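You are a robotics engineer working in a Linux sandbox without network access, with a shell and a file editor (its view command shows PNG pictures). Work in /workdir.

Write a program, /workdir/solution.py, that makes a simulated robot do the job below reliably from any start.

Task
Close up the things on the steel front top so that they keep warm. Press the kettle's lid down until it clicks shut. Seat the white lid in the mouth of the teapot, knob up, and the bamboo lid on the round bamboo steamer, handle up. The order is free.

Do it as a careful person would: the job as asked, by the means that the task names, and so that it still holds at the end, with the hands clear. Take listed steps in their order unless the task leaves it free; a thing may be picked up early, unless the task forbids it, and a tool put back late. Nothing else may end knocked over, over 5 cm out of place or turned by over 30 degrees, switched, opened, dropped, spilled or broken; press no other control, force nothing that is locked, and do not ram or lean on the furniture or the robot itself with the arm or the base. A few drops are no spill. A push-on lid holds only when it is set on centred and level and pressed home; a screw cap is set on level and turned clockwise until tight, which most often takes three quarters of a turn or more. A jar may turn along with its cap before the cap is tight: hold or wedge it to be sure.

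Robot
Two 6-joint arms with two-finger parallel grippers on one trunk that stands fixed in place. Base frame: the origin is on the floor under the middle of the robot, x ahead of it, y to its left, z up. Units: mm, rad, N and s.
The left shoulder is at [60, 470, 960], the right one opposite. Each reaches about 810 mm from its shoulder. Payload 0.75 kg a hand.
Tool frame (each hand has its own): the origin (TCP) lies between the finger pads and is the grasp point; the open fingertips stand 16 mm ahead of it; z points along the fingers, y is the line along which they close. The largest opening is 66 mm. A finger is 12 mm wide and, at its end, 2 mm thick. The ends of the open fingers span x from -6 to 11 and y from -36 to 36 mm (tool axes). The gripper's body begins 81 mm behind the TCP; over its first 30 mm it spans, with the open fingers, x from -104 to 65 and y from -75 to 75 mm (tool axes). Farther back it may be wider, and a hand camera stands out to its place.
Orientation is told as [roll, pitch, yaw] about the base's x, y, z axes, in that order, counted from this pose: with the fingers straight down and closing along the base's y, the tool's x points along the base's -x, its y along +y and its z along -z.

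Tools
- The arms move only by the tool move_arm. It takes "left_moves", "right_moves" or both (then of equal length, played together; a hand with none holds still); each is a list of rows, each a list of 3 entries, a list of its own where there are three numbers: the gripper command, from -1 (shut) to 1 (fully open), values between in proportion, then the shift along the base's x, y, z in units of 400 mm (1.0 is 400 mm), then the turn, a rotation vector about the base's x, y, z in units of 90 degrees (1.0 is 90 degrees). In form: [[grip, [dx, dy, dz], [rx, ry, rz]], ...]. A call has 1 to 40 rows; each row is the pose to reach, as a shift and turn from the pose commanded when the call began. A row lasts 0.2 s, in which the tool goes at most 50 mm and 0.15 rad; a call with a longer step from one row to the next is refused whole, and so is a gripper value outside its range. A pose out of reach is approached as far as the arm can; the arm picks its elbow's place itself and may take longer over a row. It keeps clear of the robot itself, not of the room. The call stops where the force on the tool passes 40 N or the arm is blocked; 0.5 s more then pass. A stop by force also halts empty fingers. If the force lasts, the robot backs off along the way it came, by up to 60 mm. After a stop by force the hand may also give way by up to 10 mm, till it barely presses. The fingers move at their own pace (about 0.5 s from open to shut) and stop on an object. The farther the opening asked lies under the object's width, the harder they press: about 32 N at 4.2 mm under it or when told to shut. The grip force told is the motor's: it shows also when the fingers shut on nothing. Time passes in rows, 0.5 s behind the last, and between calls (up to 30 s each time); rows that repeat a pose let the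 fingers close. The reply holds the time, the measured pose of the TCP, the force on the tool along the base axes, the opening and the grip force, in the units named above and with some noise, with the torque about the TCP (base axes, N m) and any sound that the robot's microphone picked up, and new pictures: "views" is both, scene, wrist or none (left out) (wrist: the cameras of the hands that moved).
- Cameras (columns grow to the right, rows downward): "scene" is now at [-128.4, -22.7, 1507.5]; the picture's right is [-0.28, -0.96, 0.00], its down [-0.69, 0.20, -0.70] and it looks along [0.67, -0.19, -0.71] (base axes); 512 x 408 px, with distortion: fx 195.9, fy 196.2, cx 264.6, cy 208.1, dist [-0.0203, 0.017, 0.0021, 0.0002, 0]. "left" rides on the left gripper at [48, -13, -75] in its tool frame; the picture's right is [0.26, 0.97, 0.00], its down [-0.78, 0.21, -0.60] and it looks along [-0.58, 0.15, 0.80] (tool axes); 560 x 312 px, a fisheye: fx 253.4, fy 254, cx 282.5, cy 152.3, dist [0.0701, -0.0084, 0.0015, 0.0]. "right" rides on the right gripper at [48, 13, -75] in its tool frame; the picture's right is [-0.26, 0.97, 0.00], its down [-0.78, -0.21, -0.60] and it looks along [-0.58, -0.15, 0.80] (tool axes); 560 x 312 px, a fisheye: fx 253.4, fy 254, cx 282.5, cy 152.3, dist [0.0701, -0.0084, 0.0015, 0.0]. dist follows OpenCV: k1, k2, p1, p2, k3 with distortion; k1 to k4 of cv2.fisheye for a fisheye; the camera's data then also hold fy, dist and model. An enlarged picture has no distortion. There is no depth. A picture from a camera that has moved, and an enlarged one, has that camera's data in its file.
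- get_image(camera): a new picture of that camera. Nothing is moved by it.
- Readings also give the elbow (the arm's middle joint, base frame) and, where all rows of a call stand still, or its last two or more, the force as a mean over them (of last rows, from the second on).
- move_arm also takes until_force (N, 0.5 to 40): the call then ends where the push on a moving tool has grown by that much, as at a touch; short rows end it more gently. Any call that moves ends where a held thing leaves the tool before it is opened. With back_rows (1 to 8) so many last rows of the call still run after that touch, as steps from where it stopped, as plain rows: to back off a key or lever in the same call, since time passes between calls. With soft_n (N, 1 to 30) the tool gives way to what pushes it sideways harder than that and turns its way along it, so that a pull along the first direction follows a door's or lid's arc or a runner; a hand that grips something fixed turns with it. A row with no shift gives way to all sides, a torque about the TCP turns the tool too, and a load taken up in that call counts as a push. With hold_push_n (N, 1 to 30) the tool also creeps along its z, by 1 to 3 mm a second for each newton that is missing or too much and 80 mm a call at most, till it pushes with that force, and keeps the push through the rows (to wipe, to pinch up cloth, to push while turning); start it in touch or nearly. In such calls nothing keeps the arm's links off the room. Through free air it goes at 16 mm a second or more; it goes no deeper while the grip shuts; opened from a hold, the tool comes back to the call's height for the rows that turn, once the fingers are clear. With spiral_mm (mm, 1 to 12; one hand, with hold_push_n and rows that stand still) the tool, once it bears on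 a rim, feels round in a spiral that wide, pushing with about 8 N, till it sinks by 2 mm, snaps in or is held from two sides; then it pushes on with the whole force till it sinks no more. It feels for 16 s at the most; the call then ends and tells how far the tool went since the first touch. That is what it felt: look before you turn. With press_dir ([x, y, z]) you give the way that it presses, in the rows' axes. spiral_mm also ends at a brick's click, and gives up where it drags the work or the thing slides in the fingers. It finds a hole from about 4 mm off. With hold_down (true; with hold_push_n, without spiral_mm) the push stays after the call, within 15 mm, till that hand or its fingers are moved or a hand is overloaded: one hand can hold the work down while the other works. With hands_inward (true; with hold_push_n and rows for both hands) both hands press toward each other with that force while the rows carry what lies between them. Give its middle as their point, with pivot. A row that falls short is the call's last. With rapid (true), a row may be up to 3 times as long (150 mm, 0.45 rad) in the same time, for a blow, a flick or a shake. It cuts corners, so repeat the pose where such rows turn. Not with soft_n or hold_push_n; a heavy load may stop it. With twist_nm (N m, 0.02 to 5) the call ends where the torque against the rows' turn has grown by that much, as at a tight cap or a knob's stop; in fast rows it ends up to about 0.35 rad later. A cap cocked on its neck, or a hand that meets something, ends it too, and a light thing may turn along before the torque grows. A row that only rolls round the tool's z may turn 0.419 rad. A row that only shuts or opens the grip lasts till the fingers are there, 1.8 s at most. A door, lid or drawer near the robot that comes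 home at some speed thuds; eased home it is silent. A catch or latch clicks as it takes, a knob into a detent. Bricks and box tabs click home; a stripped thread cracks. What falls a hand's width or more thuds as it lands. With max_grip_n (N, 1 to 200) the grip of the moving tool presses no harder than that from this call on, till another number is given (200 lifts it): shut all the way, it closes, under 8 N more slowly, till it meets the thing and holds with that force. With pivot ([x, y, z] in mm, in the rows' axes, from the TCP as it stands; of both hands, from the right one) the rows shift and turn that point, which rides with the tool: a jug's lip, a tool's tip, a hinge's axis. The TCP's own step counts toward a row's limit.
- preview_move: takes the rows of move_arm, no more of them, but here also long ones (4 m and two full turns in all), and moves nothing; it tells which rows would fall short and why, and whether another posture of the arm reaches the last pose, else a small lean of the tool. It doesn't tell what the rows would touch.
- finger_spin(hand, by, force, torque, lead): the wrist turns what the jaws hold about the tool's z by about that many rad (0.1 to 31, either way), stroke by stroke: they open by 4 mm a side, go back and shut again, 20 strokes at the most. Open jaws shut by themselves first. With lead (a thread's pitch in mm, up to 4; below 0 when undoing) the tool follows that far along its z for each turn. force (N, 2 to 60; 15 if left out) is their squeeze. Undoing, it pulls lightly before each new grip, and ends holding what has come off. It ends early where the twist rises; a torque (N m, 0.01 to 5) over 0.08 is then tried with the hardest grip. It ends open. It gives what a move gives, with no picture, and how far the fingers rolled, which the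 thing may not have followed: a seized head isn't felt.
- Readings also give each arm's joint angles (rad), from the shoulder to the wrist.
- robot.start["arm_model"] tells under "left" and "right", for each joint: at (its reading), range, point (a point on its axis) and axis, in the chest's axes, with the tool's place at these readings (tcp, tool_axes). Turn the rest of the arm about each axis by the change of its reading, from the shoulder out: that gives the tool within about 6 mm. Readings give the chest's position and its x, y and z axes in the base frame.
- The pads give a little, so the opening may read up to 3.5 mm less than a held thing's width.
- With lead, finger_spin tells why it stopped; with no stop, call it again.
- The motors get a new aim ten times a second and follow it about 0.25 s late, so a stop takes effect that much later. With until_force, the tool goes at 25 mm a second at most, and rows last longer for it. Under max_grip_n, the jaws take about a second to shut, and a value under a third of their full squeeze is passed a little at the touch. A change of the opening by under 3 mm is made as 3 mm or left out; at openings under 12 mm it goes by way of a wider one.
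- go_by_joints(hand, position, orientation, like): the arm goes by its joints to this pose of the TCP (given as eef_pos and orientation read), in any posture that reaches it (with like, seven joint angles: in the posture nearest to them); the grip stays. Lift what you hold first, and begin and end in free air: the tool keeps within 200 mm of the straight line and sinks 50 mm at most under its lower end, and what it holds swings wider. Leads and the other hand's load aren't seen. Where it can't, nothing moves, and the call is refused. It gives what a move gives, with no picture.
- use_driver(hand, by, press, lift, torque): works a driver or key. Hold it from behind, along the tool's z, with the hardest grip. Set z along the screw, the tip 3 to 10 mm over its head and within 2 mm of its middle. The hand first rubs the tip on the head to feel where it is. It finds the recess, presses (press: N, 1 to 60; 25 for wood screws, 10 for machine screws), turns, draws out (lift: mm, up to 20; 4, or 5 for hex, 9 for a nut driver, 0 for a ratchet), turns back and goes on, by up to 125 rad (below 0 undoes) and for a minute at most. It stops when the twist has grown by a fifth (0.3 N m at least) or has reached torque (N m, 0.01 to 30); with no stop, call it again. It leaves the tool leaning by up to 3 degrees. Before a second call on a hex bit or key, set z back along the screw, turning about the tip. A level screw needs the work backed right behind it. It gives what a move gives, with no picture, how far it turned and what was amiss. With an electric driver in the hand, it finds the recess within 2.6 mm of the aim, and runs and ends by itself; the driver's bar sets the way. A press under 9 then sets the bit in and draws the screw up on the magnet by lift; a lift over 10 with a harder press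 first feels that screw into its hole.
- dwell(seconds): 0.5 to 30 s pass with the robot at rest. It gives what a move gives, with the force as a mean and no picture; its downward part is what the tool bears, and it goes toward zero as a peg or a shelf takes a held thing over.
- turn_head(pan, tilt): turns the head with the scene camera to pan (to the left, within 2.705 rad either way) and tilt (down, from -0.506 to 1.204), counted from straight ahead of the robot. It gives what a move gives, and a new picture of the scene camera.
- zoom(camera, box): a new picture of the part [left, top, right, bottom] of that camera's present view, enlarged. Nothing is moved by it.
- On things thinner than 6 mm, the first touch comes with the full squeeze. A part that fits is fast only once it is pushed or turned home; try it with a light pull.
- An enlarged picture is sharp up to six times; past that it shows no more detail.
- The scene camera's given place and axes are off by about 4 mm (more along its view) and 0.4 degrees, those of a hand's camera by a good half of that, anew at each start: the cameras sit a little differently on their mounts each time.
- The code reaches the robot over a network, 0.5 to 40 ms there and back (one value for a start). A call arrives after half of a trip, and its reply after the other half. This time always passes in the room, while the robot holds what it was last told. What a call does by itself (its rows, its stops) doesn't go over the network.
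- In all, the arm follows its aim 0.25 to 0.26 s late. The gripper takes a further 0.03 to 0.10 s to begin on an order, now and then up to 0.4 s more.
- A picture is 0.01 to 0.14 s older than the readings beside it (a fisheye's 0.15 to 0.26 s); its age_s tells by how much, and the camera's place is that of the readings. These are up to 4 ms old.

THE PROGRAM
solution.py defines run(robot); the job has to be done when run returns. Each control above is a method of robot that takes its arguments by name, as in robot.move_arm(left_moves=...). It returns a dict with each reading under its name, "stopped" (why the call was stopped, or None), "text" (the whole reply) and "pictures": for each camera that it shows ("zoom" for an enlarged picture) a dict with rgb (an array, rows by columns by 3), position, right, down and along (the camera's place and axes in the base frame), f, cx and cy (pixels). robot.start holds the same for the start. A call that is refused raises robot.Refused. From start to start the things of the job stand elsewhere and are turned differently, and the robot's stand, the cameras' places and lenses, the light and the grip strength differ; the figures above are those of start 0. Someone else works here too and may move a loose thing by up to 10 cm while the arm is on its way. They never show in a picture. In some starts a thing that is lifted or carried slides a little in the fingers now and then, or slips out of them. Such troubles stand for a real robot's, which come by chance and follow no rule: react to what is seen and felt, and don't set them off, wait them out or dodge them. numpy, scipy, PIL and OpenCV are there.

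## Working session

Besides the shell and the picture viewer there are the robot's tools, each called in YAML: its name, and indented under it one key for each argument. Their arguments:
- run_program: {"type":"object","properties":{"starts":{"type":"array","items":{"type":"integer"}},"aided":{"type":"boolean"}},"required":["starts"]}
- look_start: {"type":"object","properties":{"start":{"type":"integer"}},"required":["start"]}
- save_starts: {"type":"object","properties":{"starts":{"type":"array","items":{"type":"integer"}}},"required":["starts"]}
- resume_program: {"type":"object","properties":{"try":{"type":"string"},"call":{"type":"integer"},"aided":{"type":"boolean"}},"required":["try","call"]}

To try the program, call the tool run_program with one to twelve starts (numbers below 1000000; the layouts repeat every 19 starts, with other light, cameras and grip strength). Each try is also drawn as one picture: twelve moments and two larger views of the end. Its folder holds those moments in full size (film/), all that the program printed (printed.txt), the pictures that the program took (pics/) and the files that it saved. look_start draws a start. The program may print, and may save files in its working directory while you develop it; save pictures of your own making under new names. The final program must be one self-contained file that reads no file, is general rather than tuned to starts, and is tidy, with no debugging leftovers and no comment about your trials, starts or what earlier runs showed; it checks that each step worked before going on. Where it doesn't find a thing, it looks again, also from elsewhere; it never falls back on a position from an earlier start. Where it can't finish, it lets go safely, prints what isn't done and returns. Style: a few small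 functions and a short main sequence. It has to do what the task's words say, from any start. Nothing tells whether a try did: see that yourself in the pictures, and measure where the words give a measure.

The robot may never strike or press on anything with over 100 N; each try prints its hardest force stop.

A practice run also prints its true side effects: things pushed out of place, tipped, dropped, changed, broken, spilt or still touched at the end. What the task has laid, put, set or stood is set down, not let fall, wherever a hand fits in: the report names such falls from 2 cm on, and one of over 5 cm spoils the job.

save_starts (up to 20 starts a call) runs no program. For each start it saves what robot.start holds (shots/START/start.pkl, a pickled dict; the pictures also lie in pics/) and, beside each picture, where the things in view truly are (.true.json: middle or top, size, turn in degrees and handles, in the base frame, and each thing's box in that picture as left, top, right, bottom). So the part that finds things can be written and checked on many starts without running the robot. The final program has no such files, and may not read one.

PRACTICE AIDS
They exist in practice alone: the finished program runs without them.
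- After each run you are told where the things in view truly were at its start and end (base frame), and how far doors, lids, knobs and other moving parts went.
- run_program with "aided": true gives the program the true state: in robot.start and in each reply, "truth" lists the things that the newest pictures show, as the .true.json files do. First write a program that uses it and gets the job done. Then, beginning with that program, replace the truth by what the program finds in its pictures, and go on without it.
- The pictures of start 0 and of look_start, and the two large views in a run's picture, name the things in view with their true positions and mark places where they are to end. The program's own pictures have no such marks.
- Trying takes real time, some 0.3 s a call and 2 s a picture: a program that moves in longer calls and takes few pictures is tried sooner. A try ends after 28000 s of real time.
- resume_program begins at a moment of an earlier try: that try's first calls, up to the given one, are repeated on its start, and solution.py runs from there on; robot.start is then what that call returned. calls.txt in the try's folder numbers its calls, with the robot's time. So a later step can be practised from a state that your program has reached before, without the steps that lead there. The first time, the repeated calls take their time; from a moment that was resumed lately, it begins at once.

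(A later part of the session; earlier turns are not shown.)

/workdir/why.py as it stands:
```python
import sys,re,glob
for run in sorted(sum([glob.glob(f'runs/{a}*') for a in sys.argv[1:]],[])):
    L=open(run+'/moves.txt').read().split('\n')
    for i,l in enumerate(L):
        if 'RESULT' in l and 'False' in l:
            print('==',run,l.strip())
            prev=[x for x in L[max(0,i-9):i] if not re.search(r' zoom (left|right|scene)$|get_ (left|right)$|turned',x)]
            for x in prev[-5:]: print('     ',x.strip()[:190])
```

run_program:
  starts: [28,14,29,30,31,32,33,34,35,36,37,38]
  aided: true

```text
start 28: the program ran to its end; ended at 198 s after 69 calls; force stops 0; side effects: none; picture: runs/020_start28/film.png
truly, at the start (base frame, mm): kettle lid middle [461.0, 307.0, 1056.0], turned to 81.8 degrees (shut 0.0, open 82.0); teapot lid middle [337.0, 148.0, 820.0], turned 121.0 degrees; teapot middle [490.0, 144.0, 859.0], turned -90.0 degrees; steamer lid middle [437.0, -321.0, 826.0], turned 83.0 degrees; bamboo steamer middle [410.0, -90.0, 836.0], turned -90.0 degrees; kettle switch middle [363.0, 305.0, 822.0], turned to 0.0 degrees (shut 0.0, open 14.0); kettle middle [460.0, 329.0, 898.0], turned -90.0 degrees
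truly, at the end (base frame, mm): kettle lid middle [461.0, 357.0, 999.0], turned to -0.0 degrees (shut 0.0, open 82.0); teapot lid middle [492.0, 139.0, 929.0], turned 122.0 degrees; teapot middle [490.0, 144.0, 859.0], turned -90.0 degrees; steamer lid middle [409.0, -85.0, 889.0], turned 50.0 degrees; bamboo steamer middle [409.0, -88.0, 836.0], turned -90.0 degrees; kettle middle [460.0, 329.0, 898.0], turned -90.0 degrees; kettle switch middle [364.0, 305.0, 822.0], turned to 0.0 degrees (shut 0.0, open 14.0)
truly, parts that move: kettle lid turns from 0 (shut) to 82 (open) degrees: 81.8 at the start, -0 to 81.8 on the way, -0 at the end; kettle switch turns from 0 (shut) to 14 (open) degrees: 0 at the start, 0 to 0 on the way, 0 at the end
True
True
True

start 14: the program ran to its end; ended at 225 s after 84 calls; force stops 0; side effects: none; picture: runs/020_start14/film.png
truly, at the start (base frame, mm): kettle lid middle [461.0, 307.0, 1056.0], turned to 81.8 degrees (shut 0.0, open 82.0); teapot lid middle [355.0, 156.0, 820.0], turned 177.0 degrees; teapot middle [490.0, 144.0, 859.0], turned -90.0 degrees; steamer lid middle [445.0, -369.0, 826.0], turned 170.0 degrees; bamboo steamer middle [396.0, -136.0, 836.0], turned -87.0 degrees; kettle switch middle [363.0, 305.0, 822.0], turned to 0.0 degrees (shut 0.0, open 14.0); kettle middle [460.0, 329.0, 898.0], turned -90.0 degrees
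truly, at the end (base frame, mm): kettle lid middle [461.0, 357.0, 999.0], turned to -0.0 degrees (shut 0.0, open 82.0); teapot lid middle [491.0, 137.0, 929.0], turned 178.0 degrees; teapot middle [490.0, 143.0, 859.0], turned -90.0 degrees; steamer lid middle [395.0, -130.0, 889.0], turned -129.0 degrees; bamboo steamer middle [394.0, -133.0, 836.0], turned -87.0 degrees; kettle middle [461.0, 329.0, 898.0], turned -90.0 degrees; kettle switch middle [364.0, 305.0, 822.0], turned to 0.0 degrees (shut 0.0, open 14.0)
truly, parts that move: kettle lid turns from 0 (shut) to 82 (open) degrees: 81.8 at the start, -0 to 81.8 on the way, -0 at the end; kettle switch turns from 0 (shut) to 14 (open) degrees: 0 at the start, 0 to 0 on the way, 0 at the end
True
False
True
True

start 29: the program ran to its end; ended at 207 s after 73 calls; force stops 0; side effects: none; picture: runs/020_start29/film.png
truly, at the start (base frame, mm): kettle lid middle [561.0, 207.0, 1056.0], turned to 81.8 degrees (shut 0.0, open 82.0); teapot lid middle [470.0, 100.0, 820.0], turned -90.0 degrees; teapot middle [590.0, 44.0, 859.0], turned -90.0 degrees; steamer lid middle [494.0, -458.0, 826.0], turned -113.0 degrees; bamboo steamer middle [510.0, -190.0, 836.0], turned -90.0 degrees
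truly, at the end (base frame, mm): kettle lid middle [561.0, 257.0, 999.0], turned to -0.0 degrees (shut 0.0, open 82.0); teapot lid middle [592.0, 39.0, 929.0], turned -90.0 degrees; teapot middle [591.0, 43.0, 859.0], turned -90.0 degrees; steamer lid middle [515.0, -194.0, 889.0], turned -149.0 degrees; bamboo steamer middle [512.0, -191.0, 836.0], turned -90.0 degrees
truly, parts that move: kettle lid turns from 0 (shut) to 82 (open) degrees: 81.8 at the start, -0 to 81.8 on the way, -0 at the end; kettle switch turns from 0 (shut) to 14 (open) degrees: 0 at the start, 0 to 0 on the way, 0 at the end
True
True
True

start 30: the program ran to its end; ended at 202 s after 69 calls; force stops 0; side effects: none; picture: runs/020_start30/film.png
truly, at the start (base frame, mm): kettle lid middle [511.0, 257.0, 1056.0], turned to 81.8 degrees (shut 0.0, open 82.0); teapot lid middle [395.0, 70.0, 820.0], turned -92.0 degrees; teapot middle [540.0, 94.0, 859.0], turned -90.0 degrees; steamer lid middle [423.0, -398.0, 826.0], turned 96.0 degrees; bamboo steamer middle [460.0, -140.0, 836.0], turned -90.0 degrees
truly, at the end (base frame, mm): kettle lid middle [511.0, 307.0, 999.0], turned to -0.0 degrees (shut 0.0, open 82.0); teapot lid middle [541.0, 89.0, 929.0], turned -92.0 degrees; teapot middle [540.0, 93.0, 859.0], turned -90.0 degrees; steamer lid middle [465.0, -142.0, 889.0], turned 37.0 degrees; bamboo steamer middle [462.0, -141.0, 836.0], turned -90.0 degrees; kettle middle [510.0, 279.0, 898.0], turned -90.0 degrees; kettle switch middle [413.0, 255.0, 822.0], turned to 0.0 degrees (shut 0.0, open 14.0)
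truly, parts that move: kettle lid turns from 0 (shut) to 82 (open) degrees: 81.8 at the start, -0 to 81.8 on the way, -0 at the end; kettle switch turns from 0 (shut) to 14 (open) degrees: 0 at the start, 0 to 0 on the way, 0 at the end
True
True
True

start 31: the program ran to its end; ended at 204 s after 73 calls; force stops 0; side effects: none; picture: runs/020_start31/film.png
truly, at the start (base frame, mm): kettle lid middle [511.0, 257.0, 1056.0], turned to 81.8 degrees (shut 0.0, open 82.0); teapot lid middle [420.0, 150.0, 820.0], turned -90.0 degrees; teapot middle [540.0, 94.0, 859.0], turned -90.0 degrees; steamer lid middle [500.0, -415.0, 826.0], turned 94.0 degrees; bamboo steamer middle [444.0, -179.0, 836.0], turned 79.0 degrees
truly, at the end (base frame, mm): kettle lid middle [511.0, 307.0, 999.0], turned to -0.0 degrees (shut 0.0, open 82.0); teapot lid middle [543.0, 88.0, 929.0], turned -91.0 degrees; teapot middle [540.0, 93.0, 859.0], turned -90.0 degrees; steamer lid middle [447.0, -176.0, 889.0], turned 31.0 degrees; bamboo steamer middle [445.0, -179.0, 836.0], turned 79.0 degrees; kettle middle [510.0, 279.0, 898.0], turned -90.0 degrees; kettle switch middle [414.0, 255.0, 822.0], turned to 0.0 degrees (shut 0.0, open 14.0)
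truly, parts that move: kettle lid turns from 0 (shut) to 82 (open) degrees: 81.8 at the start, -0 to 81.8 on the way, -0 at the end; kettle switch turns from 0 (shut) to 14 (open) degrees: 0 at the start, 0 to 0 on the way, 0 at the end
True
True
True

start 32: the program ran to its end; ended at 481 s after 330 calls; force stops 0; side effects: steamer lid was not pressed home; picture: runs/020_start32/film.png
truly, at the start (base frame, mm): kettle lid middle [511.0, 307.0, 1056.0], turned to 81.8 degrees (shut 0.0, open 82.0); teapot lid middle [420.0, 200.0, 820.0], turned -90.0 degrees; teapot middle [540.0, 144.0, 859.0], turned -90.0 degrees; steamer lid middle [452.0, -380.0, 826.0], turned 22.0 degrees; bamboo steamer middle [427.0, -112.0, 836.0], turned -174.0 degrees
truly, at the end (base frame, mm): kettle lid middle [511.0, 357.0, 999.0], turned to -0.0 degrees (shut 0.0, open 82.0); teapot lid middle [542.0, 137.0, 929.0], turned -89.0 degrees; teapot middle [540.0, 143.0, 859.0], turned -90.0 degrees; steamer lid middle [426.0, -113.0, 889.0], turned 44.0 degrees; bamboo steamer middle [427.0, -112.0, 836.0], turned -174.0 degrees; kettle middle [510.0, 329.0, 898.0], turned -90.0 degrees; kettle switch middle [414.0, 305.0, 822.0], turned to 0.0 degrees (shut 0.0, open 14.0)
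truly, parts that move: kettle lid turns from 0 (shut) to 82 (open) degrees: 81.8 at the start, -0 to 81.8 on the way, -0 at the end; kettle switch turns from 0 (shut) to 14 (open) degrees: 0 at the start, 0 to 0 on the way, 0 at the end
True
True
False
False
False
False
False
False
False
False
False
False
Not done: the steamer's lid

start 33: the program ran to its end; ended at 202 s after 73 calls; force stops 0; side effects: none; picture: runs/020_start33/film.png
truly, at the start (base frame, mm): kettle lid middle [461.0, 307.0, 1056.0], turned to 81.8 degrees (shut 0.0, open 82.0); teapot lid middle [355.0, 156.0, 820.0], turned 177.0 degrees; teapot middle [490.0, 144.0, 859.0], turned -90.0 degrees; steamer lid middle [445.0, -369.0, 826.0], turned 170.0 degrees; bamboo steamer middle [396.0, -136.0, 836.0], turned -87.0 degrees; kettle switch middle [363.0, 305.0, 822.0], turned to 0.0 degrees (shut 0.0, open 14.0); kettle middle [460.0, 329.0, 898.0], turned -90.0 degrees
truly, at the end (base frame, mm): kettle lid middle [461.0, 357.0, 999.0], turned to -0.0 degrees (shut 0.0, open 82.0); teapot lid middle [490.0, 140.0, 929.0], turned -179.0 degrees; teapot middle [490.0, 143.0, 859.0], turned -89.0 degrees; steamer lid middle [396.0, -132.0, 889.0], turned -130.0 degrees; bamboo steamer middle [396.0, -135.0, 836.0], turned -87.0 degrees; kettle middle [460.0, 329.0, 898.0], turned -90.0 degrees; kettle switch middle [364.0, 305.0, 822.0], turned to 0.0 degrees (shut 0.0, open 14.0)
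truly, parts that move: kettle lid turns from 0 (shut) to 82 (open) degrees: 81.8 at the start, -0 to 81.8 on the way, -0 at the end; kettle switch turns from 0 (shut) to 14 (open) degrees: 0 at the start, 0 to 0 on the way, 0 at the end
True
True
True

start 34: the program ran to its end; ended at 244 s after 90 calls; force stops 0; side effects: none; picture: runs/020_start34/film.png
truly, at the start (base frame, mm): kettle lid middle [461.0, 307.0, 1056.0], turned to 81.8 degrees (shut 0.0, open 82.0); teapot lid middle [351.0, 110.0, 820.0], turned 176.0 degrees; teapot middle [490.0, 144.0, 859.0], turned -90.0 degrees; steamer lid middle [439.0, -340.0, 826.0], turned -88.0 degrees; bamboo steamer middle [410.0, -90.0, 836.0], turned -90.0 degrees; kettle switch middle [363.0, 305.0, 822.0], turned to 0.0 degrees (shut 0.0, open 14.0); kettle middle [460.0, 329.0, 898.0], turned -90.0 degrees
truly, at the end (base frame, mm): kettle lid middle [461.0, 357.0, 999.0], turned to -0.0 degrees (shut 0.0, open 82.0); teapot lid middle [491.0, 137.0, 929.0], turned -177.0 degrees; teapot middle [490.0, 143.0, 859.0], turned -89.0 degrees; steamer lid middle [410.0, -87.0, 889.0], turned -133.0 degrees; bamboo steamer middle [411.0, -89.0, 836.0], turned -90.0 degrees; kettle middle [461.0, 329.0, 898.0], turned -90.0 degrees; kettle switch middle [364.0, 305.0, 822.0], turned to 0.0 degrees (shut 0.0, open 14.0)
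truly, parts that move: kettle lid turns from 0 (shut) to 82 (open) degrees: 81.8 at the start, -0 to 81.8 on the way, -0 at the end; kettle switch turns from 0 (shut) to 14 (open) degrees: 0 at the start, 0 to 0 on the way, 0 at the end
True
False
True
True

start 35: the program ran to its end; ended at 201 s after 71 calls; force stops 0; side effects: none; picture: runs/020_start35/film.png
truly, at the start (base frame, mm): kettle lid middle [511.0, 257.0, 1056.0], turned to 81.8 degrees (shut 0.0, open 82.0); teapot lid middle [400.0, 98.0, 820.0], turned -175.0 degrees; teapot middle [540.0, 94.0, 859.0], turned -90.0 degrees; steamer lid middle [497.0, -445.0, 826.0], turned 2.0 degrees; bamboo steamer middle [460.0, -140.0, 836.0], turned -90.0 degrees
truly, at the end (base frame, mm): kettle lid middle [511.0, 307.0, 999.0], turned to -0.0 degrees (shut 0.0, open 82.0); teapot lid middle [542.0, 88.0, 929.0], turned -175.0 degrees; teapot middle [540.0, 94.0, 859.0], turned -90.0 degrees; steamer lid middle [462.0, -138.0, 889.0], turned 38.0 degrees; bamboo steamer middle [461.0, -139.0, 836.0], turned -90.0 degrees; kettle middle [510.0, 279.0, 898.0], turned -90.0 degrees; kettle switch middle [414.0, 255.0, 822.0], turned to 0.0 degrees (shut 0.0, open 14.0)
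truly, parts that move: kettle lid turns from 0 (shut) to 82 (open) degrees: 81.8 at the start, -0 to 81.8 on the way, -0 at the end; kettle switch turns from 0 (shut) to 14 (open) degrees: 0 at the start, 0 to 0 on the way, 0 at the end
True
True
True

start 36: the program ran to its end; ended at 239 s after 89 calls; force stops 0; side effects: none; picture: runs/020_start36/film.png
truly, at the start (base frame, mm): kettle lid middle [511.0, 257.0, 1056.0], turned to 81.8 degrees (shut 0.0, open 82.0); teapot lid middle [420.0, 150.0, 820.0], turned -90.0 degrees; teapot middle [540.0, 94.0, 859.0], turned -90.0 degrees; steamer lid middle [437.0, -385.0, 826.0], turned -14.0 degrees; bamboo steamer middle [460.0, -140.0, 836.0], turned -90.0 degrees
truly, at the end (base frame, mm): kettle lid middle [511.0, 306.0, 999.0], turned to -0.0 degrees (shut 0.0, open 82.0); teapot lid middle [545.0, 89.0, 929.0], turned -92.0 degrees; teapot middle [542.0, 93.0, 859.0], turned -90.0 degrees; steamer lid middle [464.0, -142.0, 889.0], turned 38.0 degrees; bamboo steamer middle [462.0, -140.0, 836.0], turned -90.0 degrees; kettle middle [511.0, 278.0, 898.0], turned -90.0 degrees; kettle switch middle [414.0, 254.0, 822.0], turned to 0.0 degrees (shut 0.0, open 14.0)
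truly, parts that move: kettle lid turns from 0 (shut) to 82 (open) degrees: 81.8 at the start, -0 to 81.8 on the way, -0 at the end; kettle switch turns from 0 (shut) to 14 (open) degrees: 0 at the start, 0 to 0 on the way, 0 at the end
True
False
True
True

start 37: the program ran to its end; ended at 207 s after 73 calls; force stops 0; side effects: none; picture: runs/020_start37/film.png
truly, at the start (base frame, mm): kettle lid middle [461.0, 307.0, 1056.0], turned to 81.8 degrees (shut 0.0, open 82.0); teapot lid middle [349.0, 132.0, 820.0], turned -110.0 degrees; teapot middle [490.0, 144.0, 859.0], turned -90.0 degrees; steamer lid middle [452.0, -348.0, 826.0], turned 92.0 degrees; bamboo steamer middle [410.0, -90.0, 836.0], turned -90.0 degrees; kettle middle [460.0, 329.0, 898.0], turned -90.0 degrees; kettle switch middle [363.0, 305.0, 822.0], turned to 0.0 degrees (shut 0.0, open 14.0)
truly, at the end (base frame, mm): kettle lid middle [461.0, 357.0, 999.0], turned to -0.0 degrees (shut 0.0, open 82.0); teapot lid middle [492.0, 138.0, 929.0], turned -110.0 degrees; teapot middle [490.0, 143.0, 859.0], turned -90.0 degrees; steamer lid middle [411.0, -88.0, 889.0], turned 50.0 degrees; bamboo steamer middle [410.0, -90.0, 836.0], turned -90.0 degrees; kettle middle [460.0, 329.0, 898.0], turned -90.0 degrees; kettle switch middle [364.0, 305.0, 822.0], turned to 0.0 degrees (shut 0.0, open 14.0)
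truly, parts that move: kettle lid turns from 0 (shut) to 82 (open) degrees: 81.8 at the start, -0 to 81.8 on the way, -0 at the end; kettle switch turns from 0 (shut) to 14 (open) degrees: 0 at the start, 0 to 0 on the way, 0 at the end
True
True
True

start 38: the program ran to its end; ended at 218 s after 79 calls; force stops 0; side effects: none; picture: runs/020_start38/film.png
truly, at the start (base frame, mm): kettle lid middle [461.0, 207.0, 1056.0], turned to 81.8 degrees (shut 0.0, open 82.0); teapot lid middle [334.0, -1.0, 820.0], turned -20.0 degrees; teapot middle [490.0, 43.0, 859.0], turned -90.0 degrees; steamer lid middle [393.0, -451.0, 826.0], turned 147.0 degrees; bamboo steamer middle [410.0, -190.0, 836.0], turned -90.0 degrees
truly, at the end (base frame, mm): kettle lid middle [461.0, 256.0, 999.0], turned to -0.0 degrees (shut 0.0, open 82.0); teapot lid middle [490.0, 37.0, 929.0], turned -21.0 degrees; teapot middle [490.0, 43.0, 859.0], turned -90.0 degrees; steamer lid middle [409.0, -186.0, 889.0], turned -143.0 degrees; bamboo steamer middle [411.0, -189.0, 836.0], turned -90.0 degrees; kettle middle [460.0, 228.0, 898.0], turned -90.0 degrees
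truly, parts that move: kettle lid turns from 0 (shut) to 82 (open) degrees: 81.8 at the start, -0 to 81.8 on the way, -0 at the end; kettle switch turns from 0 (shut) to 14 (open) degrees: 0 at the start, 0 to 0 on the way, 0 at the end
True
True
True
```

```bash
cd /workdir && ls && wc -l p*.py dev.py && python3 why.py 020_start32 | head -100
```

```text
D1.pkl
D2.pkl
D3.pkl
a.txt
all.png
b.txt
br.sh
build.sh
core_m.py
core_v.py
dev.py
f1.py
f2.py
f3.py
f4.py
f5.py
g1.pkl
g1.py
g2.py
g3.py
g4.py
h1.pkl
h1.py
h2.py
h3.py
h4.py
h5.py
kin.py
kin2.py
kin3.py
kin4.py
lib.py
m.png
m1.py
m2.png
m2.py
mont.py
old
p1.py
p2.py
p3.py
p4.py
p5.py
pics
runs
sh.sh
shapes.py
shots
solution.py
start0
t1.py
tab.py
tab2.py
v.py
vis.py
why.py
ws.py
  112 p1.py
   17 p2.py
  150 p3.py
  135 p4.py
  273 p5.py
   58 dev.py
  745 total
== runs/020_start32 # RESULT False
      50 move [steamer lid [469, -329, 826]/0] R n12 d[ 29.2 22.2 -47.3] -> [ 441.8 -385.3 886.1] [ -1 -20 24] F[3 0 7] w45.0
      # c051 steamer lid [ 449.1 -373.1  806.4] lean [-2.   0.9] m0.23 off guess [1.7 8.  9. ]
      52 move R n4 d[0. 0. 0.] -> [ 441.2 -385.3 885.3] [ -1 -20 24] F[ 0 -1 6] w45.0
      53 move R n17 d[-21.2 0. 224.7] -> [ 423. -383.9 1100. ] [ -1 -19 24] F[15 2 8] w45.0
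      54 move R n16 d[-133. -136.1 50. ] -> [ 286. -520.1 1159. ] [ 0 -12 1] F[ 3 -2 9] w45.0
== runs/020_start32 # RESULT False
      # miss [ 1.7  0.6 -0.3]
      65 move R n6 d[ -0.3 -0.1 -11.3] -> [ 466.2 -333.2 857.3] [ -1 -20 17] F[2 0 7] w45.0
      # miss [ 1.8  0.5 -0.8]
      66 move R n4 d[0. 0. 0.] -> [ 465.9 -333.3 856.6] [ -1 -20 17] F[-6 -1 3] w7.3
      67 move [steamer lid [433, -111, 894]/3] R n22 d[-32.4 220.4 100.2] -> [ 435.6 -114.7 953.7] [ 0 -20 43] F[-2 -2 -2] w0.0 ['stopped in row 22 (right hand): the held thing left the tool; the 
== runs/020_start32 # RESULT False
      # c094 bamboo steamer [ 420.6 -114.4  802.8] lean [0.5 0.8] m0.66 off guess [ 0.1  0.  -0. ]
      # off [ 4.9  2.  25.9] lean [-0.5  0.2  0. ] TRUE [ 5.  2. 26.] tilt 1 True
      95 move [steamer lid [426, -113, 889]/0] R n13 d[-5. -2.1 -9.3] -> [ 427.7 -116.7 948.9] [ 0 -20 44] F[ 1 -1 0] w0.0 ['stopped in row 13 (right hand): the held thing left the tool; the comma
      96 move L n13 d[ 0. 0. 85.8] -> [ 258.4 86.2 1116.6] [ 0 -44 -57] F[1 1 6] w66.0
      97 move L n25 d[ 31.6 433.8 33.4] -> [ 291.3 521.5 1145.7] [-1 -9 0] F[9 4 9] w66.0
== runs/020_start32 # RESULT False
      # c130 steamer lid [586.2 175.2 798.8] lean [-0.  0.] m0.17 off guess [-8.8  0.2 -1.2]
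      # c131 steamer lid [ 430.1 -114.9  865.1] lean [-0.3  0.2] m0.76 off guess [-46.8  10.1  -1.9]
      # c132 steamer lid [ 429.1 -115.   865.8] lean [-0.3  0.3] m0.84 off guess [ 0.7 -0.3 -1.2]
== runs/020_start32 # RESULT False
      # c163 steamer lid [590.3 175.4 798.4] lean [ 0. -0.] m0.18 off guess [-9.7 -4.6 -1.6]
      # c164 steamer lid [ 430.  -114.8  865.2] lean [-0.2  0.2] m0.77 off guess [-46.9  10.3  -1.8]
      # c165 steamer lid [ 429.  -114.9  865.9] lean [-0.3  0.3] m0.84 off guess [ 0.6 -0.4 -1.1]
== runs/020_start32 # RESULT False
      # c196 steamer lid [ 640.7 -581.   799.7] lean [0. 0.] m0.15 off guess [-4.3 -6.  -0.3]
      # c197 steamer lid [ 429.5 -114.7  865.8] lean [-0.2  0.3] m0.75 off guess [-47.2  10.5  -1.2]
      # c198 steamer lid [ 429.3 -114.9  865.6] lean [-0.3  0.3] m0.83 off guess [ 0.9 -0.4 -1.4]
== runs/020_start32 # RESULT False
      # c229 steamer lid [ 655.9 -563.8  801.1] lean [0. 0.] m0.14 off guess [10.9 16.2  1.1]
      # c230 steamer lid [ 430.1 -114.9  865.2] lean [-0.3  0.2] m0.76 off guess [-46.8  10.1  -1.8]
      # c231 steamer lid [ 429.2 -115.   865.8] lean [-0.3  0.3] m0.84 off guess [ 0.7 -0.3 -1.2]
== runs/020_start32 # RESULT False
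      # c262 steamer lid [ 642.3 -581.7  798.4] lean [0. 0.] m0.15 off guess [-7.7 -1.7 -1.6]
      # c263 steamer lid [ 429.5 -114.7  865.8] lean [-0.2  0.3] m0.76 off guess [-47.3  10.5  -1.2]
      # c264 steamer lid [ 429.3 -114.9  865.7] lean [-0.3  0.3] m0.83 off guess [ 0.9 -0.4 -1.3]
== runs/020_start32 # RESULT False
      # c295 steamer lid [ 640.9 -581.5  799.3] lean [ 0. -0.] m0.15 off guess [-4.1 -6.5 -0.7]
      # c296 steamer lid [ 429.6 -114.8  865.7] lean [-0.3  0.3] m0.75 off guess [-47.2  10.4  -1.3]
      # c297 steamer lid [ 429.2 -115.   865.7] lean [-0.3  0.3] m0.83 off guess [ 0.8 -0.4 -1.3]
== runs/020_start32 # RESULT False
      # c328 steamer lid [ 641.5 -582.1  799.1] lean [0. 0.] m0.13 off guess [-8.5 -2.1 -0.9]
      # c329 steamer lid [ 429.7 -114.7  865.4] lean [-0.2  0.2] m0.76 off guess [-47.1  10.3  -1.6]
      # c330 steamer lid [ 429.1 -115.   865.7] lean [-0.3  0.3] m0.84 off guess [ 0.8 -0.4 -1.3]
```

```bash
cd /workdir && cat p1.py p2.py p3.py
```

```text
"""Shut the kettle, then seat the lids of the teapot and the steamer."""
from dataclasses import dataclass

import cv2
import numpy as np
from scipy.spatial.transform import Rotation

TOP = 800.0                       # height of the steel top
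UP, STILL = np.array([0.0, 0.0, 1.0]), np.zeros(3)
TOOL_DOWN = np.diag([-1.0, 1.0, -1.0])


# ---------------------------------------------------------------- geometry

def spin(vector):
    return Rotation.from_rotvec(vector).as_matrix()


def unit(vectors):
    return vectors / (np.linalg.norm(vectors, axis=-1, keepdims=True) + 1e-12)


def swing(a, b):
    """The rotation vector that takes direction a to direction b."""
    axis = np.cross(a, b)
    return unit(axis) * np.arctan2(np.linalg.norm(axis), a @ b)


def aim(heading, tilt):
    """Tool axes for fingers that lean from straight down by tilt toward heading (degrees)."""
    return Rotation.from_euler('yz', [-tilt, heading], degrees=True).as_matrix() @ TOOL_DOWN


def bearing(vector):
    return np.degrees(np.arctan2(vector[1], vector[0]))


class Shape:
    """A round body given by its (radius, height) profile, with thin parts as wires."""

    def __init__(self, profile, creases=(), wires=()):
        self.profile, self.creases = np.array(profile, float), creases
        self.wires = [np.array(wire, float) for wire in wires]
        self.radius, self.height = self.profile.max(axis=0)
        section = np.vstack([self.profile, [-5, self.profile[-1, 1]], [-5, self.profile[0, 1]]])
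        solid = cv2.fillPoly(np.zeros((1000, 500), np.uint8), [np.int32((section + 10) * 4 + .5)], 1)
        self.solid = cv2.erode(solid, np.ones((5, 5), np.uint8))

    def hides(self, points, eye):
        """Which points the body hides from the eye (all in the body's frame)."""
        rays = points[:, None] + unit(eye - points)[:, None] * np.arange(2, 220, 2.0)[:, None]
        rows = np.clip((rays[..., 2] + 10) * 4 + .5, 0, 999).astype(int)
        cols = np.clip((np.hypot(rays[..., 0], rays[..., 1]) + 10) * 4 + .5, 0, 499).astype(int)
        return self.solid[rows, cols].any(axis=1)

    def rings(self, eye, gap):
        """Points and tangents of the round body's outline and creases."""
        steps = np.diff(self.profile, axis=0)
        normals = unit(steps[:, ::-1] * [1, -1])
        away, toward = np.hypot(*eye[:2]), np.arctan2(eye[1], eye[0])
        rows = []
        for i, ((r, z), (nr, nz)) in enumerate(zip(self.profile, normals)):
            if i and r:
                angles = np.arange(-np.pi, np.pi, gap / r)
                sight = np.stack([away * np.cos(angles) - r, np.full_like(angles, eye[2] - z)])
                before, after = normals[i - 1:i + 1] @ sight
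                seen = (before * after < 0) | ((i in self.creases) & (before > 0))
                rows += [(r, z, a, 0, 0, 1) for a in angles[seen]]
            if nr > 0 and abs(cosine := (r - nz * (eye[2] - z) / nr) / away) < 1:
                count = int(np.linalg.norm(steps[i]) / gap + .7)
                rows += [(*(self.profile[i] + steps[i] * (k + .5) / count), side * np.arccos(cosine), *steps[i], 0)
                         for k in range(count) for side in (1, -1)]
        r, z, angles, dr, dz, around = np.reshape(rows, (-1, 6)).T
        c, s = np.cos(angles + toward), np.sin(angles + toward)
        return np.stack([r * c, r * s, z], 1), np.stack([dr * c - around * s, dr * s + around * c, dz], 1)

    def strands(self, gap):
        """Points and tangents of the wires."""
        rows = [np.r_[a + (b - a) * (k + .5) / count, b - a] for wire in self.wires for a, b in zip(wire, wire[1:])
                for count in [int(np.linalg.norm(b - a) / gap + 1)] for k in range(count)]
        return np.hsplit(np.reshape(rows, (-1, 6)), 2)


class Thing:
    """A shape with the middle of its foot at place, turned by axes; match tells how well a picture bore it out."""

    def __init__(self, shape, place, axes=np.eye(3), match=0.0):
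        self.shape, self.place, self.axes, self.match = shape, np.array(place, float), axes, match

    def at(self, x, y, z):
        return self.place + self.axes @ (x, y, z)

    def local(self, points):
        return (points - self.place) @ self.axes

    def hides(self, points, eye):
        return self.shape.hides(self.local(points), self.local(eye))

    def moved(self, shift, turn=(0, 0, 0)):
        return Thing(self.shape, self.place + shift, spin(turn) @ self.axes)

    def outline(self, eye, gap, body=True, wires=False, behind=()):
        """The visible outline as points and tangents in the base frame."""
        parts = [self.shape.rings(self.local(eye), gap)] * body + [self.shape.strands(gap)] * wires
        points, tangents = (np.vstack(part) @ self.axes.T for part in zip(*parts))
        points += self.place
        for other in (self, *behind):
            seen = ~other.hides(points, eye)
            points, tangents = points[seen], tangents[seen]
        return points, unit(tangents)


STRAP = [(-21, 38), (-16, 49), (-13, 51), (13, 51), (16, 49), (21, 38)]
FINGER = [(-18.9, 37.8, -40), (0, 32.6, 15), (10.4, 32.7, 15), (17, 49, -20)]
WHITE_LID = Shape([(0, 0), (36.7, 0), (36.7, 7.5), (41.5, 7.5), (42.5, 8.5), (42.2, 10.2), (27.3, 17.8), (15, 21.3),
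                   (6.8, 23.2), (5, 26.3), (5.2, 29), (9.3, 33), (9.4, 36), (8.2, 38.8), (6.5, 40), (0, 40)])
TEAPOT = Shape([(0, 0), (42.8, 0), (47.5, 5.5), (59.5, 25.2), (68.5, 46), (70, 68.8), (64.8, 90.2), (58.9, 104.4),
                (43, 115), (42, 118.2), (40.2, 119), (38.5, 117.5), (39.5, 111.8), (60, 70), (0, 10)], creases=[11])
BAMBOO_LID = Shape([(0, 0), (90, 0), (90, 9), (100, 9), (100, 30), (96.3, 31.8), (60, 36), (0, 39)],
                   wires=[[(x, y, z) for x, z in STRAP] for y in (-4, 4)])
STEAMER = Shape([(0, 0), (99, 0), (100, 1), (100, 11.2), (97.6, 12.8), (97.6, 58.5), (100, 59.1), (100, 69.8),
                 (98.5, 71), (92.4, 71), (92, 20), (0, 20)], creases=[2, 3, 4, 7, 9])
KETTLE = Shape([(0, 0), (78, 0), (78, 14), (76, 15), (76, 50), (73, 100), (67, 150), (60, 194), (60, 198), (56, 198),
                (56, 150), (0, 150)], creases=[3],
               wires=[[(0, -60, 190), (0, -94, 193), (0, -112, 186), (0, -122, 171), (0, -133, 74), (0, -122, 50),
                       (0, -78, 28)],
                      [(0, -66, 169), (0, -90, 171), (0, -102, 164), (0, -111, 77), (0, -107, 66), (0, -76, 51)]])
FINGERS = Shape([(0, 0), (0, 0)], wires=[FINGER, np.multiply(FINGER, (1, -1, 1))])

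# ---------------------------------------------------------------- seeing

# How far a thing may be from a guess: along x, y and z (mm), and in tilt (degrees).
STANDING, FIRM, NEAR, ROUGH, LOOSE = (25, 25, 8, .5), (3, 3, 2, .3), (6, 6, 6, 3), (15, 15, 15, 3), (15, 15, 15, 9)


class View:
    """A picture with its camera's pose."""

    def __init__(self, picture, offset=0.0):
        self.picture, self.cache = picture, {}
        self.eye = np.array(picture['position'], float) - offset
        self.axes = np.array([picture['right'], picture['down'], picture['along']], float).T
        self.size = np.array(picture['rgb'].shape[1::-1])

    def project(self, points):
        p = self.picture
        fisheye = p.get('model') == 'fisheye'
        x, y, z = np.moveaxis((points - self.eye) @ self.axes, -1, 0)
        r = np.hypot(x, y) + 1e-9
        bent = np.arctan2(r, z) if fisheye else r / np.maximum(z, 1e-3)
        k1, k2, k3 = p.get('dist', np.zeros(3))[:3]
        bent = bent * (1 + k1 * bent ** 2 + k2 * bent ** 4 + k3 * bent ** 6 * fisheye) / r
        return np.stack([p['cx'] + p['f'] * x * bent, p['cy'] + p.get('fy', p['f']) * y * bent], -1)

    def scale(self, place):
        """Pixels per millimetre at a place."""
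        return self.picture['f'] / np.linalg.norm(place - self.eye)

    def box(self, place, half):
        """The part of the picture that reaches half (mm) round a place."""
        middle, size = np.clip(self.project(place), 0, self.size), half * self.scale(place)
        return [int(v) for v in np.r_[np.maximum(middle - size, 0), np.minimum(middle + size, self.size)]]

    def trace(self, points, tangents):
        """Pixels and unit normals of an outline, and which of them lie in the picture."""
        pixels = self.project(points)
        normals = unit(self.project(points + .1 * tangents) - pixels)[..., ::-1] * [-1, 1]
        return pixels, normals, np.all((pixels > 2) & (pixels < self.size - 3), axis=-1)

    def slopes(self, pixels, normals, blur):
        """The colour slope across and along an outline, in units of the picture's grain."""
        if blur not in self.cache:
            image = cv2.GaussianBlur(np.sqrt(self.picture['rgb'] + np.float32(10)), (0, 0), blur)
            gx, gy = cv2.Sobel(image, -1, 1, 0), cv2.Sobel(image, -1, 0, 1)
            grain = np.median(np.sqrt((gx ** 2 + gy ** 2).sum(-1))) + .1 / blur
            self.cache[blur] = gx / grain, gy / grain
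        gx, gy = (cv2.remap(g, np.float32(pixels), None, cv2.INTER_LINEAR) for g in self.cache[blur])
        nx, ny = np.float32(normals[..., :1]), np.float32(normals[..., 1:])
        return np.linalg.norm(gx * nx + gy * ny, axis=-1), np.linalg.norm(gx * ny - gy * nx, axis=-1)

    def support(self, thing, shifts, blur, **parts):
        """How well edges bear out a thing's outline at each shift."""
        gap = max(thing.shape.radius / 15, 2) if parts.get('body', True) else 2
        points, tangents = thing.outline(self.eye, gap, **parts)
        if not len(points):
            return np.zeros(len(shifts))
        pixels, normals, inside = self.trace(points + shifts[:, None], tangents)
        across, along = self.slopes(pixels, normals, blur)
        votes = np.tanh(np.maximum(across - 2 * along, 0) / 3) * inside
        return votes.sum(-1) / np.sqrt(np.maximum(inside.sum(-1), .6 * len(points)))

    def edges(self, pixels, normals, reach):
        """Offset and weight of the likeliest edge near each outline pixel."""
        offsets = np.arange(-reach, reach + .1, .5)
        probes = pixels[:, None] + normals[:, None] * offsets[:, None]
        across, along = self.slopes(probes, normals[:, None], 1.2 if reach < 5 else 2.0)
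        left, mid, right = across[:, :-2], across[:, 1:-1], across[:, 2:]
        strength = np.maximum(mid - 2 * along[:, 1:-1], 0) * ((mid > left) & (mid >= right))
        best = np.arange(len(pixels)), np.argmax(np.sqrt(strength) * np.exp(-(offsets[1:-1] / reach) ** 2), axis=1)
        shift = np.clip((left - right)[best] / np.minimum((left - 2 * mid + right)[best], -1e-6), -1, 1) / 4
        return offsets[1:-1][best[1]] + shift, np.tanh(strength[best] / 2.5)


def fit(view, guess, slack, state, **parts):
    """Pull a thing's outline onto the picture's edges, beginning at a shift and tilt (state) from the guess."""
    prior = 4 / spread(slack) ** 2
    thing, gap = guess.moved(state[:3], (*state[3:], 0)), max(3 / view.scale(guess.place), 1)
    for reach in (8, 8, 6, 5, 4, 3, 2.5, 2, 2):
        points, tangents = thing.outline(view.eye, gap, **parts)
        pixels, normals, inside = view.trace(points, tangents)
        if inside.sum() < 20:
            return guess.moved(0)
        points, pixels, normals = points[inside], pixels[inside], normals[inside]
        offsets, weights = view.edges(pixels, normals, reach)
        pull = np.stack([((view.project(points + .01 * e) - pixels) * normals).sum(1) * 100 for e in np.eye(3)], 1)
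        jacobian = np.hstack([pull, np.cross(points - thing.place, pull)[:, :2]])
        step = np.zeros(5)
        for _ in range(5):
            weighted = jacobian.T * weights / (1 + ((offsets - jacobian @ step) * 4 / reach) ** 2)
            step = np.linalg.solve(weighted @ jacobian + np.diag(prior), weighted @ offsets - prior * state)
        state = state + step
        thing = guess.moved(state[:3], (*state[3:], 0))
        thing.match = (weights * (abs(offsets - jacobian @ step) < 1.2)).sum() / max(len(points), .6 * len(inside))
    return thing


def spread(slack):
    return np.r_[slack[:3], np.radians([slack[3], slack[3]])]


def grid(half, step):
    line = np.arange(-half, half + step / 2, step)
    return np.array([(x, y, 0) for x in line for y in line])


def peaks(places, scores, apart, count):
    """The indices of the best scores at places that lie apart."""
    chosen = []
    for _ in range(count):
        chosen.append(np.argmax(scores))
        scores = np.where(np.linalg.norm(places - places[chosen[-1]], axis=1) > apart, scores, -1)
    return chosen


def best(things):
    return max(things, key=lambda thing: thing.match)


def scatter(thing, slack, count):
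    """The thing, and so many poses round it."""
    draws = np.random.default_rng(0).normal(size=(count, 5)) * spread(slack) * .7
    return [thing] + [thing.moved(draw[:3], (*draw[3:], 0)) for draw in draws]


def seek(view, guesses, half, slack, floor=0, **parts):
    """Fit a thing that shows within half (mm) of where one of the guesses would, with its foot above floor."""
    step, starts = half / 10, []
    blur = 2.0 if step * view.scale(guesses[0].place) < 3.5 else 3.5
    for guess in guesses:
        shifts = grid(half, step) @ spin(swing(UP, view.eye - guess.place)).T
        scores = view.support(guess, shifts, blur, **parts)
        starts += [(scores[k], guess, np.r_[shifts[k], 0, 0]) for k in peaks(shifts, scores, 2.5 * step, 3)]
    starts.sort(key=lambda start: -start[0])
    fits = [fit(view, guess, slack, state, **parts) for _, guess, state in starts[:8]]
    found = best([guesses[0].moved(0)] + [thing for thing in fits if thing.place[2] > floor])
    SHOW(view, guesses[0], found, parts)  #DBG
    return found


def turned(view, thing):
    """The thing, turned about its own axis so that its wires fit the picture."""
    turns = [thing.moved(0, thing.axes[:, 2] * angle) for angle in np.radians(np.arange(0, 360, 4))]
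    scores = [view.support(turn, grid(3, 1.5), 1.2, body=False, wires=True).max() for turn in turns]
    found = turns[np.argmax(scores)]
    found.match = thing.match
    NOTE('turned', round(bearing(found.axes[:, 0])), np.round(max(scores), 2), np.round(np.median(scores), 2))  #DBG
    return found
```

```bash
cd /workdir && cat p4.py
```

```text
# ---------------------------------------------------------------- the robot

class Arm:
    """One arm with its hand camera."""

    PLAY = np.array([12, 65, 0, 45, 15, 25, 15]) / 1000     # a little over each joint's dead band (rad)

    def __init__(self, robot, side):
        self.robot, self.side, self.sign = robot, side, 1 if side == 'left' else -1
        self.shoulder = np.array([60, 470 * self.sign, 960])
        self.reading, self.opening, self.clicked = robot.start, 66, False
        self.wide = View(robot.start['pictures'][side])
        fingers = seek(self.wide, [Thing(FINGERS, self.place, self.axes)], 7, (5, 5, 5, .05), wires=True)
        self.mount = (fingers.place - self.place) @ self.axes * (fingers.match > .5)    # the camera's error of place

    def read(self, name):
        return np.array(self.reading[f'{self.side}_{name}'])

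    @property
    def place(self):
        return self.read('eef_pos')

    @property
    def axes(self):
        return Rotation.from_euler('xyz', self.read('orientation')).as_matrix() @ TOOL_DOWN

    @property
    def holding(self):
        return self.opening == 0 and self.read('grip_width') > 3

    def takeup(self):
        """The upward shift and turn of the tool that carries every joint back across its dead band."""
        model, now, poses = self.robot.start['arm_model'][self.side], self.read('joint angles'), []
        roll = np.copysign(1, now[4])
        for angles in (now, now - self.PLAY * [1, 1, 1, 1, roll, -1, -roll]):
            turn, origin = np.eye(3), np.zeros(3)
            for angle, at, point, axis in zip(angles, model['at'], model['point'], model['axis']):
                joint = spin(np.array(axis) * (angle - at))
                turn, origin = turn @ joint, origin + turn @ (point - joint @ point)
            poses.append((origin + turn @ model['tcp'], turn))
        return np.r_[poses[1][0] - poses[0][0], Rotation.from_matrix(poses[1][1] @ poses[0][1].T).as_rotvec()]

    def move(self, stops, paces, **options):
        """Go through shifts and turns from the present command and come to rest. True if nothing stopped it."""
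        rows = []
        for a, b, pace in zip([np.zeros(6), *stops], stops, paces):
            count = max(np.linalg.norm((b - a)[:3]) / pace, np.linalg.norm((b - a)[3:]) / .11, 1)
            rows += list(np.linspace(a, b, min(int(np.ceil(count)), 26) + 1)[1:])
        moves = [[self.opening / 33 - 1, (row[:3] / 400).tolist(), (row[3:] / (np.pi / 2)).tolist()]
                 for row in rows + rows[-1:] * 3]
        self.reading = self.robot.move_arm(**{f'{self.side}_moves': moves[:40]}, **options)
        self.clicked |= 'click' in self.reading['text']
        return not self.reading['stopped']

    def step(self, shift, pace, **options):
        return self.move([np.r_[shift, STILL]], [pace], **options)

    def way(self, place, axes):
        """The shift and turn that lead to a pose."""
        return np.r_[place - self.place, Rotation.from_matrix(axes @ self.axes.T).as_rotvec()]

    def hop(self, shift, turn=STILL, pace=30, via=0):
        """Shift and turn the tool, arriving from above, so that the joints always end at one side of their play."""
        takeup, move = self.takeup(), np.r_[shift, turn]
        return self.move([takeup + via, takeup + move, takeup + move, move], [22, pace, pace, 16])

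    def go(self, place, axes, within=25, pace=30, via=0):
        """Bring the tool to a pose. True if nothing stopped it."""
        for _ in range(3):
            if not self.hop(*np.split(self.way(place, axes), 2), pace, via):
                return False
            if np.linalg.norm(place - self.place) < within:
                break
            via = 0
        return True

    def grip(self, opening):
        self.opening = opening
        self.step(STILL, 1)

    def park(self):
        """Rise clear of the things and wait at the side, out of the head's view."""
        if self.place[2] < 1080:
            self.go(np.r_[min(self.place[0], 420), self.place[1], 1110], self.axes, 40)
        if np.linalg.norm((place := np.array([290, 520 * self.sign, 1150])) - self.place) > 40:
            self.go(place, aim(0, 10), 40)

    def view(self):
        self.wide = View(self.robot.get_image(camera=self.side)['pictures'][self.side], self.axes @ self.mount)
        return self.wide

    def zoom(self, vessel):
        """An enlarged picture of a vessel's mouth."""
        box = self.wide.box(vessel.at(0, 0, vessel.shape.height), vessel.shape.radius * .7 + 60)
        return View(self.robot.zoom(camera=self.side, box=box)['pictures']['zoom'], self.axes @ self.mount)


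class Head:
    """The scene camera."""

    def __init__(self, robot):
        self.robot, self.wide = robot, View(robot.start['pictures']['scene'])

    def glances(self):
        """Look at the top, and each time round from a new angle."""
        for pan in (-.1, .25, -.45):
            self.wide = View(self.robot.turn_head(pan=pan, tilt=.8)['pictures']['scene'])
            yield pan

    def inspect(self, guesses, half=15, slack=STANDING):
        """Fit a thing in an enlarged picture of where it is thought to be."""
        shape = guesses[0].shape
        middles = np.array([guess.at(0, 0, shape.height / 2) for guess in guesses])
        size = np.ptp(middles, axis=0).max() / 2 + max(shape.radius, shape.height * .8) * 1.3 + 45
        view = View(self.robot.zoom(camera='scene', box=self.wide.box(middles.mean(0), size))['pictures']['zoom'])
        thing = seek(view, guesses, half, slack)
        height = min(guesses, key=lambda guess: np.linalg.norm(guess.place - thing.place)).place[2]
        ray = thing.at(0, 0, shape.height / 2) - view.eye
        thing.place += ray * (height - thing.place[2]) / ray[2]     # the height is surer than the distance seen
        return turned(view, thing) if shape.wires else thing

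    def find(self, shape, enough, behind=()):
        """The best fit of a shape that stands on the top; the search ends at a match that is good enough."""
        tiles = [np.array([x, y, TOP]) for x in (370, 590) for y in range(-550, 551, 220)]
        shifts, found = grid(110, 5), []
        scores = np.hstack([self.wide.support(Thing(shape, tile), shifts, .8) for tile in tiles])
        places = np.vstack([tile + shifts for tile in tiles])
        for other in behind:
            scores[other.hides(places + 5 * UP, self.wide.eye)] = 0
        for spot in places[peaks(places, scores, 50, 4)]:
            found.append(self.inspect([Thing(shape, spot)]))
            if found[-1].match > enough:
                break
        return best(found)
```

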